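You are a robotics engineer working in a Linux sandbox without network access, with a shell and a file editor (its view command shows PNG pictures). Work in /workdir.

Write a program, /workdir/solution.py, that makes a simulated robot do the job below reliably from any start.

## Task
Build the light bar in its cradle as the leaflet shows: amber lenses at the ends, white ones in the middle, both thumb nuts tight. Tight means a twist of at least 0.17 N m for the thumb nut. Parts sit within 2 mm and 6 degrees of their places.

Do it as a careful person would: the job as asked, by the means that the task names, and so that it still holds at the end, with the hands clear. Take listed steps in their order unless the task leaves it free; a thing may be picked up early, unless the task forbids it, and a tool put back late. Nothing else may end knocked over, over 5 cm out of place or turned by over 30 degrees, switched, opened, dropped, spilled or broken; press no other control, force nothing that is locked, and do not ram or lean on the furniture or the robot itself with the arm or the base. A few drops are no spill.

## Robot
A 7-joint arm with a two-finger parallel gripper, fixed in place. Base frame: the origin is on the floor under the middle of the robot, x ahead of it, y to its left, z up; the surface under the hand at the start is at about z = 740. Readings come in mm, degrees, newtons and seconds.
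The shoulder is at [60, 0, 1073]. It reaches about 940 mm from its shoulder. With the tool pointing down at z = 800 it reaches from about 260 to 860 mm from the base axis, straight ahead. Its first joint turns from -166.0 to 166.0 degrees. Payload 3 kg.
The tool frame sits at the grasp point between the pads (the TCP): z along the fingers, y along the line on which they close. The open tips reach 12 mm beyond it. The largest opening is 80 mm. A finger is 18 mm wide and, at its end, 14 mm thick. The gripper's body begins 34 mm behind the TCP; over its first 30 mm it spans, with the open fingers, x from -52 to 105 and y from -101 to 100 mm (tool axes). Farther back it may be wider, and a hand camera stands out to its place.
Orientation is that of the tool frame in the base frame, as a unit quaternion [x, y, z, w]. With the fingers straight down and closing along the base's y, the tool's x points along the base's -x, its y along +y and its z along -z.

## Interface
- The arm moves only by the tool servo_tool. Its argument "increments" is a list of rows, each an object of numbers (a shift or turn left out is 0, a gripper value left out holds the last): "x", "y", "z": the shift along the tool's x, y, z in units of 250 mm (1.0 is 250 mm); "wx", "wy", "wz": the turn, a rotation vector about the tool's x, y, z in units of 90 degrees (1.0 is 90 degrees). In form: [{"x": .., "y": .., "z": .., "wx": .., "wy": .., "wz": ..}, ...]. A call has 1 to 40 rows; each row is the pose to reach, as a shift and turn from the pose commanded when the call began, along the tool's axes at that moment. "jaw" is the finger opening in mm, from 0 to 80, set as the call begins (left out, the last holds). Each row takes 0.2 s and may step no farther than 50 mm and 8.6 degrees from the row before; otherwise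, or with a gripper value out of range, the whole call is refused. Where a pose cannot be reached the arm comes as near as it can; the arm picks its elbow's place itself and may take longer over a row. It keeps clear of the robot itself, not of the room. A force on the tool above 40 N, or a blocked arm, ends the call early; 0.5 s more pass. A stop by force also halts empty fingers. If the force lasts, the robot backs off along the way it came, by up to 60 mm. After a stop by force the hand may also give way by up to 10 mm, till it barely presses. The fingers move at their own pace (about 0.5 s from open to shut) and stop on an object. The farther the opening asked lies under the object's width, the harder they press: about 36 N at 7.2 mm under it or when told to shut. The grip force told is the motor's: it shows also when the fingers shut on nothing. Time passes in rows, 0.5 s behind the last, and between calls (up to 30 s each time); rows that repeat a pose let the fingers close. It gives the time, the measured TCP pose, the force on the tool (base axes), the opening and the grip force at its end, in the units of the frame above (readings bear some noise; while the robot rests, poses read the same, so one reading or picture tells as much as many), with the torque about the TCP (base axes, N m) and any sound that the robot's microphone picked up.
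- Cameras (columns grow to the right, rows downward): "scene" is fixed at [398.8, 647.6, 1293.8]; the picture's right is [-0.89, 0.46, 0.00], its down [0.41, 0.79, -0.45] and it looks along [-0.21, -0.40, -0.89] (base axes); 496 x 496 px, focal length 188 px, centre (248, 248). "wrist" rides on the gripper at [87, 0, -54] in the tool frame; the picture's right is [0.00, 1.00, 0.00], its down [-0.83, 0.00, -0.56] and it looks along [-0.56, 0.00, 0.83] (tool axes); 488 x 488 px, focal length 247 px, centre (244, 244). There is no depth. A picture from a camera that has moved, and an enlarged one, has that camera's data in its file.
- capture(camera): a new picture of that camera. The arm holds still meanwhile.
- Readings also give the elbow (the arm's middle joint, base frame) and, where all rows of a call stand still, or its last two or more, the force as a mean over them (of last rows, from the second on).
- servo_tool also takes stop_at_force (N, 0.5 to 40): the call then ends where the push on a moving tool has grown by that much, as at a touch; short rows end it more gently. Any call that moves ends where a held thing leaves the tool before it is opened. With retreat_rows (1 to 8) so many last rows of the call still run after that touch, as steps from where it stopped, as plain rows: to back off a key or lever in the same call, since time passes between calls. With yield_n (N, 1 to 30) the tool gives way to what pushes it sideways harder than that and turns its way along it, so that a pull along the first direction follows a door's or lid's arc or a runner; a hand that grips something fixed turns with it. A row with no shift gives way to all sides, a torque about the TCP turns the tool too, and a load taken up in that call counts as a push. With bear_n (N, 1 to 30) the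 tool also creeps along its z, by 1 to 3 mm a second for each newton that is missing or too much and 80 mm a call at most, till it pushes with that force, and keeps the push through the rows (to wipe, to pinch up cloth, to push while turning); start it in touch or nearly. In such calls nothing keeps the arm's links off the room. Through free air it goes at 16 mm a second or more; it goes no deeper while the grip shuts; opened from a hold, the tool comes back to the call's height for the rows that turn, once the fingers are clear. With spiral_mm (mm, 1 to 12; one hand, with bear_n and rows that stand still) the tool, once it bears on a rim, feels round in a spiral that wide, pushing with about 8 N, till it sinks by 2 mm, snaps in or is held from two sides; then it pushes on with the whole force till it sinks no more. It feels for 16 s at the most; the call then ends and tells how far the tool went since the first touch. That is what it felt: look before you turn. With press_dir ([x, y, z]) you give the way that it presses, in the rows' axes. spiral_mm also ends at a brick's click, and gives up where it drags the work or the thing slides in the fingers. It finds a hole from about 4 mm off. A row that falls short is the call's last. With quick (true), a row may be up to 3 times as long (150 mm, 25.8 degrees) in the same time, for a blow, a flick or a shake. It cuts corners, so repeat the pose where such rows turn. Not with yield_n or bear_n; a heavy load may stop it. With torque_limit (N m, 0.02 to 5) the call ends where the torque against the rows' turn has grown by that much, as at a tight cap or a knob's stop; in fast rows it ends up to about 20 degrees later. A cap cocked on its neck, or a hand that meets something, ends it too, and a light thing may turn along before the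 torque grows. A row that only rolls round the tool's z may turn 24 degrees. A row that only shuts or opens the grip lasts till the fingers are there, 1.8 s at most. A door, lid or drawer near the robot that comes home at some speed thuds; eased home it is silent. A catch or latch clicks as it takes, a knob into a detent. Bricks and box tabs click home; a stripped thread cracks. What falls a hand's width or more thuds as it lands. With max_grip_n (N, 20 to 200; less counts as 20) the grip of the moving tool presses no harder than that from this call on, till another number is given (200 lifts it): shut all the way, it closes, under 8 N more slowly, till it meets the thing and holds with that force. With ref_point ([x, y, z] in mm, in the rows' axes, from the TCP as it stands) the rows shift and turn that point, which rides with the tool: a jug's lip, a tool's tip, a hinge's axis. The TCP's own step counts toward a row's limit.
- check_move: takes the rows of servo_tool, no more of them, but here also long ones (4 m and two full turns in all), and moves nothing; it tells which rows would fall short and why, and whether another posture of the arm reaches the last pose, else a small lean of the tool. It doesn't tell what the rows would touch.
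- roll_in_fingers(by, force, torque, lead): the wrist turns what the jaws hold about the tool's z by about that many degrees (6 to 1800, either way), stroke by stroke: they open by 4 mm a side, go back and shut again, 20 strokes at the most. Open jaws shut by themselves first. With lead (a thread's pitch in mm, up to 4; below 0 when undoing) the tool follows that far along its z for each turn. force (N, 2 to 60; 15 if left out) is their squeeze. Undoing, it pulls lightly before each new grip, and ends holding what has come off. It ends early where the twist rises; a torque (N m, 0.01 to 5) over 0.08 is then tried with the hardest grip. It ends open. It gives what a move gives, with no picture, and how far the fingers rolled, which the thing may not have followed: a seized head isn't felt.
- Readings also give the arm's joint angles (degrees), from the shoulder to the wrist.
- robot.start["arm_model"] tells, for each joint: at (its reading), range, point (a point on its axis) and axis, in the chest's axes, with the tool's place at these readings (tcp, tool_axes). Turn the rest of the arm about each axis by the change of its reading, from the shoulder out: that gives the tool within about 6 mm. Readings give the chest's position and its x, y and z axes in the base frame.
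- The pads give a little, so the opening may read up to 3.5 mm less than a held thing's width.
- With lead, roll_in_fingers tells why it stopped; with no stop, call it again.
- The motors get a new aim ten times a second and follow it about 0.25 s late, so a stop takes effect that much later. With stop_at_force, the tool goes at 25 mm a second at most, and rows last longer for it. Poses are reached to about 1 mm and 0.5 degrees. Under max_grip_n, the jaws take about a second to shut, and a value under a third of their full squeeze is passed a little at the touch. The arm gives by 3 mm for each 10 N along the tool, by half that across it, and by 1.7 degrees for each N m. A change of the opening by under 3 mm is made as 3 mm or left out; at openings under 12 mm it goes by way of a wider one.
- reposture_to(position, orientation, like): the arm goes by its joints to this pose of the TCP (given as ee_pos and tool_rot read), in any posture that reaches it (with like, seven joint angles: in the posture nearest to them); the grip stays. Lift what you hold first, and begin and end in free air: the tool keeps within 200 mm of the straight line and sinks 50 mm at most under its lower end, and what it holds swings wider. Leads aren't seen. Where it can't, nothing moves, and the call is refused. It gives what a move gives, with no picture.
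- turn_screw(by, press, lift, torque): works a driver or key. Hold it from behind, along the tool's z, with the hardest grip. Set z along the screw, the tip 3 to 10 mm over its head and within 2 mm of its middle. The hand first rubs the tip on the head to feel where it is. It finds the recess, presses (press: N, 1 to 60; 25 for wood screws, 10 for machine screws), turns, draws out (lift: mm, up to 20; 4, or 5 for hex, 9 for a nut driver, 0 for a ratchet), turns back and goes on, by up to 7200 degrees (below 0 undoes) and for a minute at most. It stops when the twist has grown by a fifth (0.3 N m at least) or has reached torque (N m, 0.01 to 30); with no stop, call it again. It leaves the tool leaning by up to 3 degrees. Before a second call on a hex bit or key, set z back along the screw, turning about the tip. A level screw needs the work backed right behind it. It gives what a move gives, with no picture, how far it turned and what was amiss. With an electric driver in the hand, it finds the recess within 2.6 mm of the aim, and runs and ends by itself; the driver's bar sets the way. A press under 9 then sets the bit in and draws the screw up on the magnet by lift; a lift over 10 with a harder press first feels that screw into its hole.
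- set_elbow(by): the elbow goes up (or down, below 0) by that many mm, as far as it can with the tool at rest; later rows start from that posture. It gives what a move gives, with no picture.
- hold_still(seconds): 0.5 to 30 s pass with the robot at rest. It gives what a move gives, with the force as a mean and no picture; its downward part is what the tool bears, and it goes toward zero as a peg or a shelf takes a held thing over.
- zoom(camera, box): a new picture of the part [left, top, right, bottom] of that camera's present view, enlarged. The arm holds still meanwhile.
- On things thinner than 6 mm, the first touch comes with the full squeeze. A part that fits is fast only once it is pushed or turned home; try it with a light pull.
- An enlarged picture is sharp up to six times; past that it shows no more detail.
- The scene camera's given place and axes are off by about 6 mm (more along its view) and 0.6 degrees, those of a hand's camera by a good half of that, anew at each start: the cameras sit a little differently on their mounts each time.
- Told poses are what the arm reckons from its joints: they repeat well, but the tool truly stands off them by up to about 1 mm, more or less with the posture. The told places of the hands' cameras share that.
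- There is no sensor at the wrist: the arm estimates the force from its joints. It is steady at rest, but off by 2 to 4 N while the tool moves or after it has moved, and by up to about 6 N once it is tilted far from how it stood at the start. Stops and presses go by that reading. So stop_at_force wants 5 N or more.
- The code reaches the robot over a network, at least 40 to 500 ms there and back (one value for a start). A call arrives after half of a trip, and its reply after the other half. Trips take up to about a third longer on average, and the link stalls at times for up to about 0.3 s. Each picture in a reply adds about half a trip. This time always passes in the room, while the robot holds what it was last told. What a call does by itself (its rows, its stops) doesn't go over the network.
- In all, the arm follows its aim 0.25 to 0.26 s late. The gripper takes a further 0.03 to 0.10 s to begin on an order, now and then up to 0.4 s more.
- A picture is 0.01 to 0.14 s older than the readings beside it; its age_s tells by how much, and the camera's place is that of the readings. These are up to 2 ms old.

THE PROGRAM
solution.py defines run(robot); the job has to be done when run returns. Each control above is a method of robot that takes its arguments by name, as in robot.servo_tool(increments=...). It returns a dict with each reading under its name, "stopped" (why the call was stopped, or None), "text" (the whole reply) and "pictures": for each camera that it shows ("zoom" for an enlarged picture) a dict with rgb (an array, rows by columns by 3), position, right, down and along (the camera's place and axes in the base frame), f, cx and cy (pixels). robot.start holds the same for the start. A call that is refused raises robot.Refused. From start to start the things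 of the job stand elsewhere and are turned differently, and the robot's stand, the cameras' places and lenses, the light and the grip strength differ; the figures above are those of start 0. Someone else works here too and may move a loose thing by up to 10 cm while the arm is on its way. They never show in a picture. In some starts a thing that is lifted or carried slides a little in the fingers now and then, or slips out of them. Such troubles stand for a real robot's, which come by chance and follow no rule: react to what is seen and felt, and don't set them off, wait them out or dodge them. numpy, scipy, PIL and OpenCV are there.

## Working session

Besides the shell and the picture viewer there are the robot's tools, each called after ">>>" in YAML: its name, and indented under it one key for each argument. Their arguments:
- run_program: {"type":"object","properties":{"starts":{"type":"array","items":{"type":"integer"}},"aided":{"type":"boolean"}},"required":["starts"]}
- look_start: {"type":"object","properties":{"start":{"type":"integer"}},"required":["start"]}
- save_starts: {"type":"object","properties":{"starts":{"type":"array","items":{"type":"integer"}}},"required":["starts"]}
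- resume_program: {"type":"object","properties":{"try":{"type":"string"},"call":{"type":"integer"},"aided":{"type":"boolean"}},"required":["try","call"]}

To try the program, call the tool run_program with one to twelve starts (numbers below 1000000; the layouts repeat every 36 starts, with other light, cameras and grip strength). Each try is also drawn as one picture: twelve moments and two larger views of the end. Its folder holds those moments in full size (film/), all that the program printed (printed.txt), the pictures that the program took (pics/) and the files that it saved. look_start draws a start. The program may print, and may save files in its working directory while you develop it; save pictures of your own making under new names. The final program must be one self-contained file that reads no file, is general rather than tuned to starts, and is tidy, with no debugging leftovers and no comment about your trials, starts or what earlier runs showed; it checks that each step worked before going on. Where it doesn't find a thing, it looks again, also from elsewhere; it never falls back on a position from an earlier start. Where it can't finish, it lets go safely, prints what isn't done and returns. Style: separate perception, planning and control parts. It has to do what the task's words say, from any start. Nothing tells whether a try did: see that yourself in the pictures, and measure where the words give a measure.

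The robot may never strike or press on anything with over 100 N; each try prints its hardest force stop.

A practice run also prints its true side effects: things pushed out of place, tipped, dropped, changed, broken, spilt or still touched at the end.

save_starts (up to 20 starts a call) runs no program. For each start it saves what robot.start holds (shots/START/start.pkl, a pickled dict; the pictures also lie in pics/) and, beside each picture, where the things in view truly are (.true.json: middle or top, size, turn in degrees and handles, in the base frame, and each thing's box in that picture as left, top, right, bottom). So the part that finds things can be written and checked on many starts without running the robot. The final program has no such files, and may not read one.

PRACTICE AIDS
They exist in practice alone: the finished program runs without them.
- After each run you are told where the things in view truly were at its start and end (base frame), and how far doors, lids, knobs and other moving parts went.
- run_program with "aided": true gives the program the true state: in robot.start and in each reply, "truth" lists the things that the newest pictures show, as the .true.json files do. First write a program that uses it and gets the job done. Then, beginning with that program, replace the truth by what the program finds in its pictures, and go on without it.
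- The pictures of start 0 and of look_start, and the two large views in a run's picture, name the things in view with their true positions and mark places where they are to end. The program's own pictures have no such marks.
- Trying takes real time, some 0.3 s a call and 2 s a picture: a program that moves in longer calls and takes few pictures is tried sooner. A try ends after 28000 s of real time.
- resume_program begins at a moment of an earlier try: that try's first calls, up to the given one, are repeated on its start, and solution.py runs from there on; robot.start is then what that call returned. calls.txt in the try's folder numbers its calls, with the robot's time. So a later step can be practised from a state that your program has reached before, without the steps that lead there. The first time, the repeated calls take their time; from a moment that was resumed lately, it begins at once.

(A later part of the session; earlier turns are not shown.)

```bash
cd /workdir && cat src/40_bench.py src/50_kin.py src/55_plan.py
```

```text
class Eye:
    """Takes pictures with the wrist camera, from wherever the arm stands."""

    def __init__(self, robot, arm):
        self.robot, self.arm = robot, arm
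        self.mount, self.table_tint = TOLD_MOUNT, None
        self.lens = robot.start["pictures"]["wrist"]

    def wide(self):
        return self._picture(self.robot.capture(camera="wrist")["pictures"]["wrist"])

    def close(self, points):
        """An enlarged picture of the square that holds these points."""
        local = transform(inverse(self.arm.tool @ self.mount), points)
        full = len(self.lens["rgb"])
        pixels = np.clip(full / 2 + self.lens["f"] * local[:, :2] / np.maximum(local[:, 2:], 1),
                         0, full)
        side = int(max(np.ptp(pixels, axis=0).max(), full / 4))
        corner = np.clip((pixels.min(0) + pixels.max(0) - side) / 2, 0, full - side).astype(int)
        return self._zoom(np.r_[corner, corner + side].tolist())

    def halves(self):
        """Two enlarged pictures of the view above the fingers."""
        full = len(self.lens["rgb"])
        side = int(0.62 * full)
        return [self._zoom([left, 10, left + side, 10 + side]) for left in (0, full - side)]

    def _zoom(self, box):
        return self._picture(self.robot.zoom(camera="wrist", box=box)["pictures"]["zoom"])

    def _picture(self, data):
        return Picture(data, self.mount, self.arm.opening, self.table_tint)


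def corners(part, margin=0.0):
    """The corners of the box around a part."""
    half_x, half_y, _ = np.array(part.kind.size) / 2 + margin
    rings = ring(half_x, half_y, 0), ring(half_x, half_y, part.kind.size[2])
    return transform(part.pose, ring_corners(rings).reshape(-1, 3))


def faces_of(parts):
    return [transform(part.pose, part.kind.shape.faces) for part in parts]


def overlap(first, second):
    """Whether either part's middle lies on the other's footprint."""
    return any((abs((inverse(one.pose) @ other.pose)[:2, 3])
                < np.array(one.kind.size[:2]) / 2 + 8).all()
               for one, other in ((first, second), (second, first)))


class Bench:
    """What is known to stand on the table. The bar's frame is that of the seated heat sink."""

    def __init__(self, cradle):
        self.cradle = Part(CRADLE, cradle)
        self.bar = cradle @ pose(z=CRADLE_FLOOR)
        self.scenery, self.loose, self.done = [], [], []

    def seated(self, step):
        return Part(step.kind, self.bar @ pose(step.x, 0, step.z))

    @property
    def built(self):
        return [self.cradle, *map(self.seated, self.done)]

    def everything(self, but=None):
        return [part for part in self.scenery + self.built + self.loose if part is not but]

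    def spot_leaflet(self, pictures):
        """The leaflet stands behind the cradle and has to suit all the pictures."""
        def backing(part):
            fits = [match(view, LEAFLET.shape, part.pose, (2, 2, 1, 0.3, 0.3, 0.3))
                    for view in pictures]
            return sum((fit.support - 0.55) * fit.pieces for fit in fits)

        found = [part for view in pictures for part in find(view, LEAFLET) if part.quality > 0.4
                 and (inverse(self.cradle.pose) @ part.pose)[1, 3] > 80]
        if found:
            rough = max(found, key=backing).pose
            best = max((Part(LEAFLET, rough @ pose(x)) for x in range(-90, 91, 6)), key=backing)
            self.scenery = [best] if backing(best) > 0 else []

    def spot(self, picture, kinds):
        """Add the loose parts of these kinds that a picture shows."""
        faces = faces_of(self.scenery + self.built)
        for kind in kinds:
            for part in find(picture, kind, faces):
                if part.quality > FAIR and not any(overlap(part, other) for other in self.built):
                    self.enter(part)

    def enter(self, part):
        rivals = [other for other in self.loose if overlap(part, other)]
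        if all(other.quality < part.quality for other in rivals):
            self.loose = [other for other in self.loose if other not in rivals] + [part]

    def forget_missing(self, picture):
        """Strike off the loose parts that should be in plain view and are not."""
        for part in list(self.loose):
            if picture.shows(corners(part)[4:], faces_of(self.everything(part))).all():
                if recognise(picture, part.kind, part.pose, STANDING).quality < 0.8 * FAIR:
                    self.loose.remove(part)

    def confirm(self, picture, part):
        """Sharpen a loose part's pose from close by, or strike it off if it is not there."""
        seen = recognise(picture, part.kind, part.pose, STANDING, faces_of(self.everything(part)))
        note('look', twist(inverse(part.pose) @ seen.pose), round(seen.quality, 2))  #DEV
        part.pose, part.quality = seen.pose, seen.quality
        if seen.quality < FAIR:
            self.loose.remove(part)
        return seen.quality >= FAIR

    def measure_bar(self, picture, others=()):
        """Follow the heat sink, which has a little play in the cradle."""
        faces = faces_of([part for part in [*self.built, *others] if part.kind is not SINK])
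        fit = match(picture, SINK.shape, self.bar, (0.5, 0.5, 0.2, 0.05, 0.05, 0.15), faces)
        if fit.support > 0.6:
            x, y, *_, yaw = twist(inverse(self.cradle.pose) @ fit.pose)
            self.bar = self.cradle.pose @ pose(x, y, CRADLE_FLOOR, yaw=yaw)
        note('bar', twist(inverse(self.cradle.pose) @ fit.pose), round(fit.support, 2), fit.pieces)  #DEV

    def measure_seat(self, picture, step, held):
        """Where to aim: between the part's place on the bar and the part that it rests on."""
        if self.done:
            self.measure_bar(picture, [held])
        seat = self.seated(step).pose
        if step.base:
            base = self.seated(step.base)
            others = [self.seated(other) for other in self.done if other is not step.base]
            fit = match(picture, base.kind.shape, base.pose, (0.7, 0.7, 0.3, 0.1, 0.1, 0.7),
                        faces_of([held, *others]))
            note('base', twist(inverse(base.pose) @ fit.pose), round(fit.support, 2), fit.pieces)  #DEV
            if fit.support > 0.6:
                x, y, *_, yaw = twist(inverse(base.pose) @ fit.pose) / 2
                seat = seat @ pose(x, y, yaw=yaw)
        return seat

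    def measure_placed(self, picture, step):
        """How a placed part sits against its place on the bar; None if it is not seen there."""
        seat = self.seated(step).pose
        others = [self.cradle, *(self.seated(other) for other in self.done if other is not step)]
        fit = match_widely(picture, step.kind.shape, seat, (2, 2, 4, 2, 2, 3), faces_of(others))
        note('placed', twist(inverse(seat) @ fit.pose), round(fit.support, 2), fit.pieces)  #DEV
        return inverse(seat) @ fit.pose if fit.support > SEEN else None

# ======================================================================================
# Planning
# ======================================================================================

def tool_pose(position, yaw, tilt=0.0):
    """The tool pointing down. At yaw 0 the camera is on the -x side; tilt lifts the camera."""
    return pose(*position, yaw=yaw) @ pose(pitch=180 + tilt)


def tool_tilt(tool):
    return float(np.degrees(np.arctan2(tool[2, 0], -tool[2, 2])))


class Kinematics:
    """The arm's own model, used to choose postures that stay clear of the joint limits."""

    def __init__(self, start):
        model = start["arm_model"]
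        chest = pose(*start["chest position"])
        chest[:3, :3] = np.transpose(start["chest axes"])
        self.zero = np.array(model["at"], float)
        self.low, self.high = np.array(model["range"], float).T
        self.points = transform(chest, model["point"])
        self.axes = np.array(model["axis"]) @ chest[:3, :3].T
        tool = pose(*model["tcp"])
        tool[:3, :3] = np.transpose(model["tool_axes"])
        self.tool = chest @ tool
        self.shoulder = self.points[0]

    def polar(self, frame):
        """Distance and bearing from the shoulder, seen from above."""
        x, y = frame[:2, 3] - self.shoulder[:2]
        return float(np.hypot(x, y)), float(np.degrees(np.arctan2(y, x)))

    def place(self, distance, bearing, z):
        x, y, _ = self.shoulder + rotation([0, 0, bearing])[:, 0] * distance
        return np.array([x, y, z])

    def wrist_turn(self, tool):
        """Roughly what the last joint reads at this pose."""
        middle = (self.low[6] + self.high[6]) / 2
        return middle + wrap(self.polar(tool)[1] - heading(tool) - middle)

    def forward(self, joints):
        moved, points, axes = np.eye(4), [], []
        for point, axis, angle in zip(self.points, self.axes, joints - self.zero):
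            points.append(transform(moved, point))
            axes.append(moved[:3, :3] @ axis)
            moved[:3, :3] = moved[:3, :3] @ rotation(axis * angle)
            moved[:3, 3] = points[-1] - moved[:3, :3] @ point
        return moved @ self.tool, np.array(points), np.array(axes)

    def posture(self, tool, swings=(0, 15, -15, 30, -30)):
        """Joint angles for a pose, with the elbow as upright as may be; None if out of reach."""
        margin = np.array([3, 3, 3, 1, 3, 3, 4])
        for swing in swings:
            joints = self._solve(tool, swing)
            if joints is None:
                return None
            if (joints > self.low + margin).all() and (joints < self.high - margin).all():
                return joints if joints[3] > 34 else None
        return None

    def _solve(self, tool, swing):
        joints = np.array([self.polar(tool)[1] - swing, 25, swing, 120, 0, 35,
                           self.wrist_turn(tool)])
        free = [0, 1, 3, 4, 5, 6]
        for _ in range(30):
            reached, points, axes = self.forward(joints)
            turn = cv2.Rodrigues(tool[:3, :3] @ reached[:3, :3].T)[0].ravel()
            error = np.r_[tool[:3, 3] - reached[:3, 3], 300 * turn]
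            if np.linalg.norm(error) < 0.3:
                return joints
            jacobian = np.c_[np.cross(axes, reached[:3, 3] - points), 300 * axes][free].T
            step = np.linalg.solve(jacobian.T @ jacobian + 25 * np.eye(6), jacobian.T @ error)
            joints[free] += np.degrees(step) * min(1, 0.35 / abs(step).max())
        return None



@dataclass(eq=False)
class Step:
    """Put a part at x and z on the bar. It meets its first guide at entry above that seat."""
    kind: Kind
    x: float
    z: float
    entry: float
    base: "Step | None" = None

    def __str__(self):
        return self.kind.name + (f" at {self.x:+.0f} mm" if self.x else "")


def leaflet_steps():
    modules = [Step(MODULE, x, 24, 7) for x in SPOTS_X]
    reflectors = [Step(REFLECTOR, module.x, 34, 4, module) for module in modules]
    colours = AMBER_LENS, WHITE_LENS, WHITE_LENS, AMBER_LENS
    return [Step(SINK, 0, 0, 12), Step(DRIVER, 0, 24, 7), *modules, *reflectors,
            *(Step(kind, base.x, 46, 5, base) for kind, base in zip(colours, reflectors)),
            *(Step(BLOCK, end * STUD_X, 24, STUD_TOP - 24) for end in ENDS), Step(COVER, 0, 25, 34),
            *(Step(NUT, end * STUD_X, 62, STUD_TOP - 62) for end in ENDS)]


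def is_home(kind, offset, proud):
    """Whether a part with this offset from its seat is in, no corner higher than proud."""
    return (offset is not None and gap(offset, pose()) < 1.8
            and corners(Part(kind, offset))[:4, 2].max() < proud
            and (kind is NUT or abs(heading(offset)) < 5))


@cache
def surface_points(kind):
    """Points all over a kind's faces, to keep the hand clear of."""
    spacing = 14.0 if kind is LEAFLET else 5.0
    clouds = []
    for a, b, c, d in kind.shape.faces:
        u, v = (np.linspace(0, 1, int(np.linalg.norm(side) / spacing) + 2)[:, None]
                for side in (b - a, d - a))
        near, far = a + u * (b - a), d + u * (c - d)
        clouds.append((near + v[:, None] * (far - near)).reshape(-1, 3))
    points = np.concatenate(clouds)
    return points[np.unique(np.rint(points / 2.5), axis=0, return_index=True)[1]]


def cloud_of(parts):
    return np.concatenate([transform(part.pose, surface_points(part.kind)) for part in parts])


def finger_boxes(opening):
    """One finger as boxes (x0, x1, y0, y1, z0, z1) in the tool frame."""
    inner = opening / 2
    return np.array([(-9, 9, inner, inner + 14.5, -6, TIP_REACH),
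                     (-10, 10, inner + 3, inner + 22, -14, -6),
                     (-11, 11, inner + 3, inner + 28, -35, -14)])


BODY_BOXES = np.array([(-24, 24, 0, 101, -64, -34), (-52, 34, 0, 104, -110, -48),
                       (34, 107, 0, 48, -110, -36), (-75, 75, 0, 75, -330, -110)])


def box_clearance(boxes, points):
    """Least distance from the points to the boxes; below zero inside."""
    beyond = np.maximum(boxes[:, None, ::2] - points, points - boxes[:, None, 1::2])
    distances = np.linalg.norm(np.maximum(beyond, 0), axis=2) + np.minimum(beyond.max(2), 0)
    return float(distances.min(initial=50.0))


def clearance(tool, opening, cloud):
    """Room around the hand. Its body, known less exactly than the fingers, needs 3 mm more."""
    points = transform(inverse(tool), cloud)
    points[:, 1] = abs(points[:, 1])
    points = points[(abs(points[:, 0]) < 125) & (points[:, 1] < 125) & (points[:, 2] < 30)]
    body_corners = [corner for box in BODY_BOXES for corner in
                    itertools.product(box[:2], (-box[3], box[3]), box[4:])]
    body = min(box_clearance(BODY_BOXES, points[points[:, 2] < -15]),
               transform(tool, body_corners)[:, 2].min() - TABLE_Z)
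    return min(body - 3, box_clearance(finger_boxes(opening), points[abs(points[:, 0]) < 30]))


def reachable(kinematics, tool):
    """Whether the arm can come down to this pose from above."""
    return all(kinematics.posture(raised(tool, height)) is not None for height in (-3, 75))


@dataclass
class Grasp:
    tool: np.ndarray
    width: float
    opening: float
    cost: float


def plan_grasps(kinematics, part, cloud, wrist):
    """Grasps of a part, best first: upright, across the bar, roomy, and near this wrist turn."""
    options = []
    kind = part.kind
    for turn, tilt in itertools.product(range(0, 360, 30 if kind is NUT else 90),
                                        (0, 10, -10, 20, -20, 30, 40)):
        width = kind.size[0 if turn % 180 == 90 else 1]
        sine, cosine = np.sin(np.radians(tilt)), np.cos(np.radians(tilt))
        height = max(kind.grip_z, 2 + TIP_REACH * cosine + 9 * abs(sine))
        tool = tool_pose(part.pose[:3, 3] + [0, 0, height], heading(part.pose) + turn, tilt)
        cost = abs(tilt) + 25 * bool(turn % kind.symmetry) + 8 * (tilt < 0)
        cost += 0.02 * abs(kinematics.wrist_turn(tool) - wrist)
        for slack in (7, 3.5) if width < 60 else ():
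            room = min(clearance(tool, width + 2 * slack, cloud), slack)
            if room > 1:
                options.append(Grasp(tool, width, width + 2 * slack, cost + 50 / room))
            if room >= slack:
                break
    return (grasp for grasp in sorted(options, key=lambda grasp: grasp.cost)
            if reachable(kinematics, grasp.tool))


def plan_placing(kinematics, step, seat, held, opening, cloud):
    """The held part's frame, renamed by its symmetry so that the hand fits; None if it cannot.

    The camera is best kept over the middle of the bar, away from the studs.
    """
    options = []
    for turn in np.arange(0, 360, step.kind.symmetry):
        tool = seat @ inverse(held @ pose(yaw=turn))
        room = clearance(raised(tool, 2), opening + 2, cloud)
        outward = np.sign(step.x + 1) * (inverse(seat) @ tool)[0, 0]
        if room > 0 and abs(tool_tilt(tool)) < (4 if step.kind is NUT else 25):
            options.append((min(room, 3) - outward, turn, tool))
    for _, turn, tool in sorted(options, key=lambda option: -option[0]):
        if reachable(kinematics, tool):
            return held @ pose(yaw=turn)
    return None


def plan_parking(kinematics, bench, kind, held, tool):
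    """A tool pose that sets a held part on a free spot by the cradle, to be taken anew."""
    cloud = cloud_of(bench.everything())
    half_x, half_y = np.array(kind.size[:2]) / 2 + (10 if kind.long else 26)
    footprint = np.array([(-half_x, half_x, -half_y, half_y, -5, 80)])
    options = []
    for x, y, yaw in itertools.product(range(-350, 351, 25), range(-110, 151, 20),
                                       range(0, 360, 180 if kind.long else 45)):
        spot = bench.cradle.pose @ pose(x, y, yaw=yaw)
        goal = spot @ inverse(held)
        if kind.long or 340 < kinematics.polar(spot)[0] < 720:
            roll = abs(kinematics.wrist_turn(goal) - kinematics.wrist_turn(tool))
            options.append((gap(goal, tool) + roll, spot, goal))
    for _, spot, goal in sorted(options, key=lambda option: option[0]):
        if (box_clearance(footprint, transform(inverse(spot), cloud)) > 0
                and clearance(goal, 70, cloud) > 3 and reachable(kinematics, goal)):
            return goal
    return None


def route(kinematics, start, goal):
    """A path of tool poses that bends around the robot and keeps within the wrist's range."""
    first, last = (np.array([*kinematics.polar(tool), tool[2, 3], kinematics.wrist_turn(tool),
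                             tool_tilt(tool)]) for tool in (start, goal))
    _, sweep, _, roll, tip = last - first
    count = int(max(gap(start, goal) / 32, np.hypot(sweep - roll, tip) / 7.4)) + 2
    return [tool_pose(kinematics.place(distance, bearing, z), bearing - wrist, tilt)
            for distance, bearing, z, wrist, tilt in np.linspace(first, last, count)]


def plan_carry(kinematics, start, goal, kind, held, cloud):
    """A route on which the held part and the hand pass just clear of what stands below."""
    path, heights = route(kinematics, start, goal), []
    for tool in path:
        lowest = min(corners(Part(kind, tool @ held))[:, 2].min(), tool[2, 3] - 15)
        below = transform(inverse(tool @ held), cloud)[:, :2]
        below = cloud[(abs(below) < np.array(kind.size[:2]) / 2 + 25).all(1), 2]
        lift = below.max(initial=TABLE_Z + 38) + (30 if kind.long else 14) - lowest
        while clearance(raised(tool, lift), 60, cloud) < 8 and lift < 300:
            lift += 10
        heights.append(tool[2, 3] + lift)
    heights[-1] = max(heights[-1], goal[2, 3])
    heights = ndimage.grey_dilation(heights, structure=[-40, -20, 0, 0, 0, -20, -40], mode="nearest")
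    return [raised(tool, z - tool[2, 3]) for tool, z in zip(path, heights)] + [goal]


def plan_entry(step, seat, held, wobble):
    """Tool poses that lower a part into its seat: slowly at both ends, wobbling at the first."""
    if wobble:
        sway = (0, 0, 0.5) if step.kind.long else (wobble, wobble, 0)
        phases = np.arange(12) * np.pi / 3
        start = [pose(sway[0] * np.cos(phase), sway[1] * np.sin(phase), height,
                      yaw=sway[2] * np.sin(phase))
                 for phase, height in zip(phases, step.entry + np.linspace(1, -3, 12))]
    else:
        start = [pose(z=step.entry + height) for height in (1, -1, -3)]
    finish = [pose(z=height) for height in (5, 3, 1, -1, -3) if height < step.entry - 3]
    offsets = [pose(z=step.entry + 15), pose(z=step.entry + 3), *start, *finish]
    return [seat @ offset @ inverse(held) for offset in offsets]
```

```bash
cd /workdir && cat src/70_arm.py src/80_build.py
```

```text
# ======================================================================================
# Control
# ======================================================================================

TRAVEL_Z = TABLE_Z + 140


class Arm:
    """Moves the tool, and keeps track of the commanded pose from which all rows are reckoned."""

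    def __init__(self, robot, kinematics):
        self.robot, self.kinematics = robot, kinematics
        self.reading = robot.start
        self.aim = self.tool

    @property
    def tool(self):
        frame = pose(*self.reading["ee_pos"])
        frame[:3, :3] = Rotation.from_quat(self.reading["tool_rot"]).as_matrix()
        return frame

    @property
    def opening(self):
        return self.reading["gripper_width"]

    def grips(self, width):
        return self.reading["finger_force"] > 8 and -4 < self.opening - width < 2.5

    def follow(self, waypoints, pause=0, **options):
        """Go straight through the waypoints; false if the arm was stopped or fell short."""
        poses = [self.aim] * pause + subdivide([self.aim, *waypoints], 40, 8)
        names, scale = ("x", "y", "z", "wx", "wy", "wz"), np.repeat([250.0, 90.0], 3)
        while poses:
            changes = [twist(inverse(self.aim) @ aim) for aim in poses[:40]]
            changes = list(itertools.takewhile(lambda row: np.linalg.norm(row[3:]) < 165, changes))
            rows = [dict(zip(names, (change / scale).tolist())) for change in changes]
            path, poses = [self.aim, *poses[:len(rows)]], poses[len(rows):]
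            if not self._note(self.robot.servo_tool(increments=rows, **options), path):
                return False
        return True

    def jaws(self, opening):
        return self.follow([], pause=3, jaw=float(np.clip(opening, 0, 80)))

    def rise(self, z=TRAVEL_Z, **options):
        """Go straight up, and a little outward where the robot's own body is near."""
        distance, bearing = self.kinematics.polar(self.aim)
        lift = z - self.aim[2, 3]
        if lift > 1:
            top = raised(self.aim, lift)
            top[:3, 3] = self.kinematics.place(max(distance, 320), bearing, z)
            self.follow([raised(self.aim, min(lift, 75)), top], **options)

    def swing(self, goal):
        """Go by the joints, which also brings the elbow back upright."""
        joints = self.kinematics.posture(goal)
        if joints is None:
            return False
        try:
            return self._note(self.robot.reposture_to(
                position=goal[:3, 3].tolist(), like=joints.tolist(),
                orientation=Rotation.from_matrix(goal[:3, :3]).as_quat().tolist()), [goal, goal])
        except self.robot.Refused as refusal:
            note('!! refused', refusal)  #DEV
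            return False

    def travel(self, goal):
        """Take the empty hand to a pose, above everything on the table."""
        distance, bearing = self.kinematics.polar(goal)
        above = goal.copy()
        above[:3, 3] = self.kinematics.place(max(distance, 320), bearing, max(goal[2, 3], TRAVEL_Z))
        self.rise()
        if not (self.swing(above) or self.follow(route(self.kinematics, self.aim, above))):
            return False
        return np.allclose(above, goal) and self.opening > 75 or self.follow([goal], jaw=80.0)

    def roll(self, **options):
        self.reading = self.robot.roll_in_fingers(**options)
        self.aim = self.tool
        return self.reading["stopped"] or ""

    def _note(self, reading, path):
        """Keep a reply and work out the commanded pose; true if the move ran to its end."""
        self.reading = reading
        stopped = reading["stopped"] or ""
        if "on the row's line" in stopped:
            fine = subdivide(path, 0.3, 0.3)
            self.aim = min(fine, key=lambda aim: np.linalg.norm(aim[:3, 3] - reading["ee_pos"]))
        else:
            self.aim = path[-1]
        error = twist(inverse(self.aim) @ self.tool)
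        short = np.linalg.norm(error[:3]) > 6 or np.linalg.norm(error[3:]) > 3
        short = short or "as far as the arm can" in reading["text"]
        if short or stopped and "on the row's line" not in stopped:
            note('!! stop', error, [l for l in reading['text'].split('\n') if l.split(':')[0] not in QUIET])  #DEV
            self.aim = self.tool
        return not (stopped or short)


def subdivide(waypoints, step, turn):
    """Poses along straight lines through the waypoints, leaving out the first."""
    poses = []
    for start, end in zip(waypoints, waypoints[1:]):
        change = twist(inverse(start) @ end)
        parts = max(np.linalg.norm(change[:3]) / step, np.linalg.norm(change[3:]) / turn)
        count = max(1, int(np.ceil(parts)))
        poses += [start @ pose(*change * (index + 1) / count) for index in range(count)]
    return poses


class Scout:
    """Takes the empty hand about to look at the table."""

    def __init__(self, robot, kinematics, arm, eye):
        self.robot, self.kinematics, self.arm, self.eye = robot, kinematics, arm, eye

    def find_cradle(self):
        """Its rough pose, with y pointing away from the robot."""
        for picture in self._overviews():
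            found = find(picture, CRADLE, middle=np.array([400.0, 0.0]), extent=700.0)
            best = max(found, key=lambda part: part.quality, default=None)
            if best and best.quality > FAIR:
                across = self.kinematics.polar(best.pose)[1] - 90
                yaw = across + wrap(heading(best.pose) - across, 180)
                return pose(*best.pose[:2, 3], TABLE_Z, yaw=yaw)
        raise Trouble("the cradle is nowhere to be seen")

    def _overviews(self):
        yield Picture(self.robot.start["pictures"]["scene"])
        yield self.eye.wide()
        self.arm.rise(TABLE_Z + 300)
        start = self.arm.tool
        for turn in -90, 0, 90, 180:
            self.arm.swing(tool_pose(start[:3, 3], self.kinematics.polar(start)[1] + turn))
            yield self.eye.wide()
            yield Picture(self.robot.capture(camera="scene")["pictures"]["scene"])

    def tour(self, cradle, stops=(300, 60, -180, -420), turn=180):
        """Wide and enlarged pictures from high above the line of the cradle."""
        wides, halves = [], []
        self.arm.rise(TABLE_Z + 290)
        places = [cradle @ pose(x) for x in stops]
        if gap(places[0], self.arm.tool) > gap(places[-1], self.arm.tool):
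            places.reverse()
        for distance, bearing in map(self.kinematics.polar, places):
            position = self.kinematics.place(min(distance, 700), bearing, TABLE_Z + 290)
            self.arm.travel(tool_pose(position, heading(cradle) + turn, 20))
            wides.append(self.eye.wide())
            halves += self.eye.halves()
        return wides, halves

    def calibrate_camera(self, cradle):
        """Look at the fingers and, from three sides, at the cradle. Gives the cradle's pose."""
        finger_views, cradle_views = [], []
        for turn, x, z in (180, 60, 140), (90, 0, 160), (0, -60, 140):
            self.arm.travel(tool_pose(transform(cradle, (x, 0, z)), heading(cradle) + turn))
            for opening in (20, 80) if len(finger_views) < 2 else ():
                self.arm.jaws(opening)
                span = [(20, -opening / 2 - 25, 0), (-20, opening / 2 + 25, 0)]
                picture = self.eye.close(transform(self.arm.tool, span))
                fit = match_fingers(picture)
                note('fingers', fit.support)  #DEV
                if fit.support > 0.6:
                    finger_views.append((picture, fit))
                    self.eye.mount = inverse(fit.pose) @ picture.camera
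            picture = self.eye.close(corners(Part(CRADLE, cradle), 15))
            fit = match_widely(picture, CRADLE.shape, cradle, (10, 10, 4, 1, 1, 2))
            note('cradle', fit.support, fit.pieces)  #DEV
            if fit.support > SEEN:
                cradle_views.append((picture, fit))
                cradle = pose(*fit.pose[:2, 3], TABLE_Z, yaw=heading(fit.pose))
        if not cradle_views or len(finger_views + cradle_views) < 3:
            raise Trouble("the hand camera could not be calibrated")
        self.eye.mount, cradle = calibrate(finger_views, cradle_views)
        self.eye.table_tint = table_tint([picture for picture, _ in cradle_views], cradle)
        note('mount', twist(inverse(TOLD_MOUNT) @ self.eye.mount), twist(cradle), abs(calibrate.errors[12:]).max())  #DEV
        return cradle

    def explore(self):
        cradle = self.find_cradle()
        wides, halves = self.tour(cradle)
        bench = Bench(self.calibrate_camera(cradle))
        for picture in wides + halves:
            picture.remount(self.eye.mount)
            picture.table_tint = self.eye.table_tint
        bench.spot_leaflet(wides)
        self._enter(bench, wides, halves, LOOSE_KINDS)
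        return bench

    def look_over(self, bench, frame, kinds):
        """Bring the table around a place up to date."""
        distance, bearing = self.kinematics.polar(frame)
        outward = distance > 480
        distance = np.clip(distance + (-50 if outward else 50), 330, 720)
        goal = tool_pose(self.kinematics.place(distance, bearing, TABLE_Z + 220),
                         bearing + 180 * outward, 20)
        while clearance(goal, 80, cloud_of(bench.everything())) < 12:
            goal = raised(goal, 20)
        self.arm.rise(goal[2, 3])
        self.arm.travel(goal)
        wide = self.eye.wide()
        bench.forget_missing(wide)
        self._enter(bench, [wide], self.eye.halves(), kinds)

    def search(self, bench, kind):
        """Look over the whole table, from new places each time, till such a part turns up."""
        for stops, turn in ((330, 150, -30, -210, -390, -520), 180), ((300, 100, -100, -300), 90):
            self._enter(bench, *self.tour(bench.cradle.pose, stops, turn), [kind])
            if any(part.kind is kind for part in bench.loose):
                return
        raise Trouble(f"no {kind.name} is to be found")

    @staticmethod
    def _enter(bench, wides, halves, kinds):
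        for picture in wides:
            bench.spot(picture, [kind for kind in kinds if kind.long])
        for picture in halves:
            bench.spot(picture, [kind for kind in kinds if not kind.long])
        note('bench', [(p.kind.name, *p.pose[:2, 3].round().tolist(), round(float(p.quality), 2)) for p in bench.scenery + bench.loose])  #DEV


@dataclass
class Load:
    """What the fingers hold; held is its pose in the tool frame."""
    kind: Kind
    held: np.ndarray
    width: float


class Builder:
    """Works through the leaflet, checking each step before the next."""

    def __init__(self, robot):
        self.kinematics = Kinematics(robot.start)
        self.arm = Arm(robot, self.kinematics)
        self.eye = Eye(robot, self.arm)
        self.scout = Scout(robot, self.kinematics, self.arm, self.eye)
        self.todo = leaflet_steps()
        self.bench = self.load = None

    def build(self):
        self.bench = self.bench or self.scout.explore()
        while self.todo:
            step = self.todo[0]
            checkpoint(self)  #DEV
            if step.kind is COVER:
                self.inspect()
            self.fit(step)
            self.bench.done.append(step)
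            if step.kind is NUT:
                self.tighten(step)
            self.todo.pop(0)

    def fit(self, step):
        for _ in range(10):
            try:
                self.pick(*self.approach(step.kind))
                if self.place(step):
                    return
                self.park()
            except Trouble as trouble:
                print(f"{step}: {trouble}")
                note('!! trouble', trouble)  #DEV
                self.recover()
        raise Trouble(f"the {step} could not be fitted")

    def recover(self):
        """Free the hand and look afresh at the place where something went wrong."""
        if self.load and self.arm.grips(self.load.width):
            self.park()
        else:
            self.let_go()
            self.look_over(self.arm.tool)

    def look_over(self, frame):
        self.scout.look_over(self.bench, frame, {step.kind for step in self.todo})

    # ---- Picking ----

    def grasps(self, part):
        return plan_grasps(self.kinematics, part, cloud_of(self.bench.everything(part)),
                           self.kinematics.wrist_turn(self.arm.tool))

    def choose(self, kind):
        """Of the surest sightings of this kind, the one that is easiest to take."""
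        if not any(part.kind is kind for part in self.bench.loose):
            self.scout.search(self.bench, kind)
        parts = sorted((part for part in self.bench.loose if part.kind is kind),
                       key=lambda part: -part.quality)
        parts = parts[:sum(step.kind is kind for step in self.todo)]
        return min(parts, key=lambda part: next((grasp.cost for grasp in self.grasps(part)), np.inf))

    def approach(self, kind):
        """Hover over a part and see it from close by. Gives the part and the grasp for it."""
        for _ in range(6):
            part = self.choose(kind)
            height = 90 if kind.long else 55
            if not any(self.arm.travel(raised(grasp.tool, height))
                       for grasp in itertools.islice(self.grasps(part), 4)):
                self.look_over(part.pose)
            elif not self.bench.confirm(self.eye.close(corners(part, 25)), part):
                self.look_over(part.pose)
            else:
                for grasp in self.grasps(part):
                    if np.linalg.norm(twist(inverse(self.arm.tool) @ grasp.tool)[3:]) < 8:
                        return part, grasp
        raise Trouble(f"no {kind.name} can be got at")

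    def pick(self, part, grasp):
        note('grasp', part.pose[:2, 3], round(self.kinematics.polar(part.pose)[0]), 'tilt', round(tool_tilt(grasp.tool)), grasp.opening, round(grasp.cost))  #DEV
        path = [raised(grasp.tool, height) for height in (42, 4, 2, 0)]
        if not self.arm.follow(path, jaw=grasp.opening, stop_at_force=8):
            if self.arm.tool[2, 3] > grasp.tool[2, 3] + 2.5:
                raise Trouble("the fingers met something on the way down")
            self.arm.follow([raised(self.arm.tool, 1.5)])
        self.arm.jaws(grasp.width - 10) or self.arm.jaws(grasp.width - 10)
        state(self.arm, 'shut')  #DEV
        if not self.arm.grips(grasp.width):
            raise Trouble("the fingers did not close on the part")
        self.bench.loose.remove(part)
        self.load = Load(part.kind, inverse(self.arm.tool) @ part.pose, grasp.width)

    # ---- Carrying ----

    def held_part(self):
        return Part(self.load.kind, self.arm.tool @ self.load.held)

    def check_grip(self):
        if not self.arm.grips(self.load.width):
            raise Trouble("the part slipped out of the fingers")

    def carry(self, goal):
        for _ in range(2):
            arrived = self.arm.follow(plan_carry(
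                self.kinematics, self.arm.aim, goal, self.load.kind, self.load.held,
                cloud_of(self.bench.everything())))
            self.check_grip()
            if arrived:
                return
        raise Trouble("the arm was stopped while carrying")

    def measure_load(self, *also):
        """See how the part sits in the fingers, in a picture that also holds these points."""
        picture = self.eye.close(np.concatenate([corners(self.held_part(), 12), *also]))
        fit = match_widely(picture, self.load.kind.shape, picture.tool @ self.load.held,
                           (4, 4, 4, 6, 6, 3), faces_of(self.bench.built))
        note('held', twist(inverse(picture.tool @ self.load.held) @ fit.pose), round(fit.support, 2), fit.pieces)  #DEV
        if fit.support < SEEN:
            raise Trouble("the part is not seen in the fingers")
        self.load.held = inverse(picture.tool) @ fit.pose
        return picture

    def let_go(self):
        opening = self.load.width + 9 if self.load else self.arm.opening + 9
        self.load = None
        self.arm.rise(max(TRAVEL_Z, self.arm.aim[2, 3] + 2), pause=3, jaw=min(opening, 80.0))

    def park(self):
        """Set the held part down on the table."""
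        goal = plan_parking(self.kinematics, self.bench, self.load.kind, self.load.held,
                            self.arm.tool)
        if goal is None:
            raise Trouble("there is no room to set the part down")
        note('!! park', goal[:3, 3])  #DEV
        self.carry(raised(goal, 30))
        self.arm.follow([raised(goal, height) for height in (8, 6, 4, 2, 0, -2)], stop_at_force=8)
        part = self.held_part()
        self.bench.enter(Part(part.kind, pose(*part.pose[:2, 3], TABLE_Z, yaw=heading(part.pose)), 1))
        self.let_go()

    # ---- Placing ----

    def place(self, step):
        """Seat the held part and let go; false if it has to be taken in another way first."""
        proud = THREAD + 1.5 if step.kind is NUT else 1.5
        seat = self.bench.seated(step).pose
        for wobble in (0.8 * (step.kind is COVER), 0.8, 1.2, 1.6):
            if not self.turn_to_fit(step, seat):
                return False
            self.carry(raised(seat, max(step.entry + 28, 52)) @ inverse(self.load.held))
            picture = self.measure_load(corners(self.bench.seated(step), 30))
            seat = self.bench.measure_seat(picture, step, self.held_part())
            hovering = self.load.held
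            if not self.turn_to_fit(step, seat):
                return False
            if not np.allclose(hovering, self.load.held):
                continue
            self.arm.follow(plan_entry(step, seat, self.load.held, wobble),
                            stop_at_force=8 + 4 * wobble)
            state(self.arm, 'in')  #DEV
            self.check_grip()
            self.measure_load()
            note('seated', twist(inverse(seat) @ self.held_part().pose))  #DEV
            if is_home(step.kind, inverse(seat) @ self.held_part().pose, proud + 1):
                break
            note('!! not in')  #DEV
        else:
            return False
        self.let_go()
        picture = self.eye.close(corners(self.bench.seated(step), 20))
        if not is_home(step.kind, self.bench.measure_placed(picture, step), proud):
            raise Trouble("the part does not sit in its place")
        return True

    def turn_to_fit(self, step, seat):
        held = plan_placing(self.kinematics, step, seat, self.load.held, self.load.width,
                            cloud_of(self.bench.everything()))
        if held is not None:
            self.load.held = held
        return held is not None

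    def inspect(self):
        """A last look at the open bar."""
        self.arm.travel(tool_pose(transform(self.bench.bar, (0, 20, 170)),
                                  heading(self.bench.bar) + 90))
        picture = self.eye.close(corners(self.bench.cradle))
        self.bench.measure_bar(picture)
        for step in self.bench.done:  #DEV
            if step.kind not in (MODULE, REFLECTOR): self.bench.measure_placed(picture, step)  #DEV

    def tighten(self, step):
        """Run a thumb nut down its stud till it is both on the cover and tight."""
        stop = ""
        for _ in range(8):
            picture = self.eye.close(corners(self.bench.seated(step), 15))
            offset = self.bench.measure_placed(picture, step)
            if offset is None:
                raise Trouble("the thumb nut is not on its stud")
            if "torque asked for" in stop and is_home(NUT, offset, 1.5):
                return
            middle = transform(self.bench.seated(step).pose @ offset, (0, 0, TIP_REACH + 2.5))
            grip = tool_pose(middle, heading(self.arm.aim))
            self.arm.follow([grip], stop_at_force=8)
            stop = self.arm.roll(by=1800, force=25, torque=NUT_TORQUE, lead=PITCH)
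            note('roll', [l for l in self.arm.reading['text'].split('\n') if l.split(':')[0] not in QUIET])  #DEV
        raise Trouble("the thumb nut does not come tight")

    def withdraw(self):
        """Leave nothing in the fingers and take the hand clear of the work."""
        if self.load and self.arm.grips(self.load.width):
            self.park()
        self.let_go()
        self.arm.rise(TABLE_Z + 220)


def run(robot):
    builder = Builder(robot)
    try:
        builder.build()
    except (Trouble, robot.Refused) as trouble:
        print(f"Stopped: {trouble}. Not done: {', '.join(map(str, builder.todo))}.")
    else:
        print("The light bar is built and both thumb nuts are tight.")
    builder.withdraw()
```

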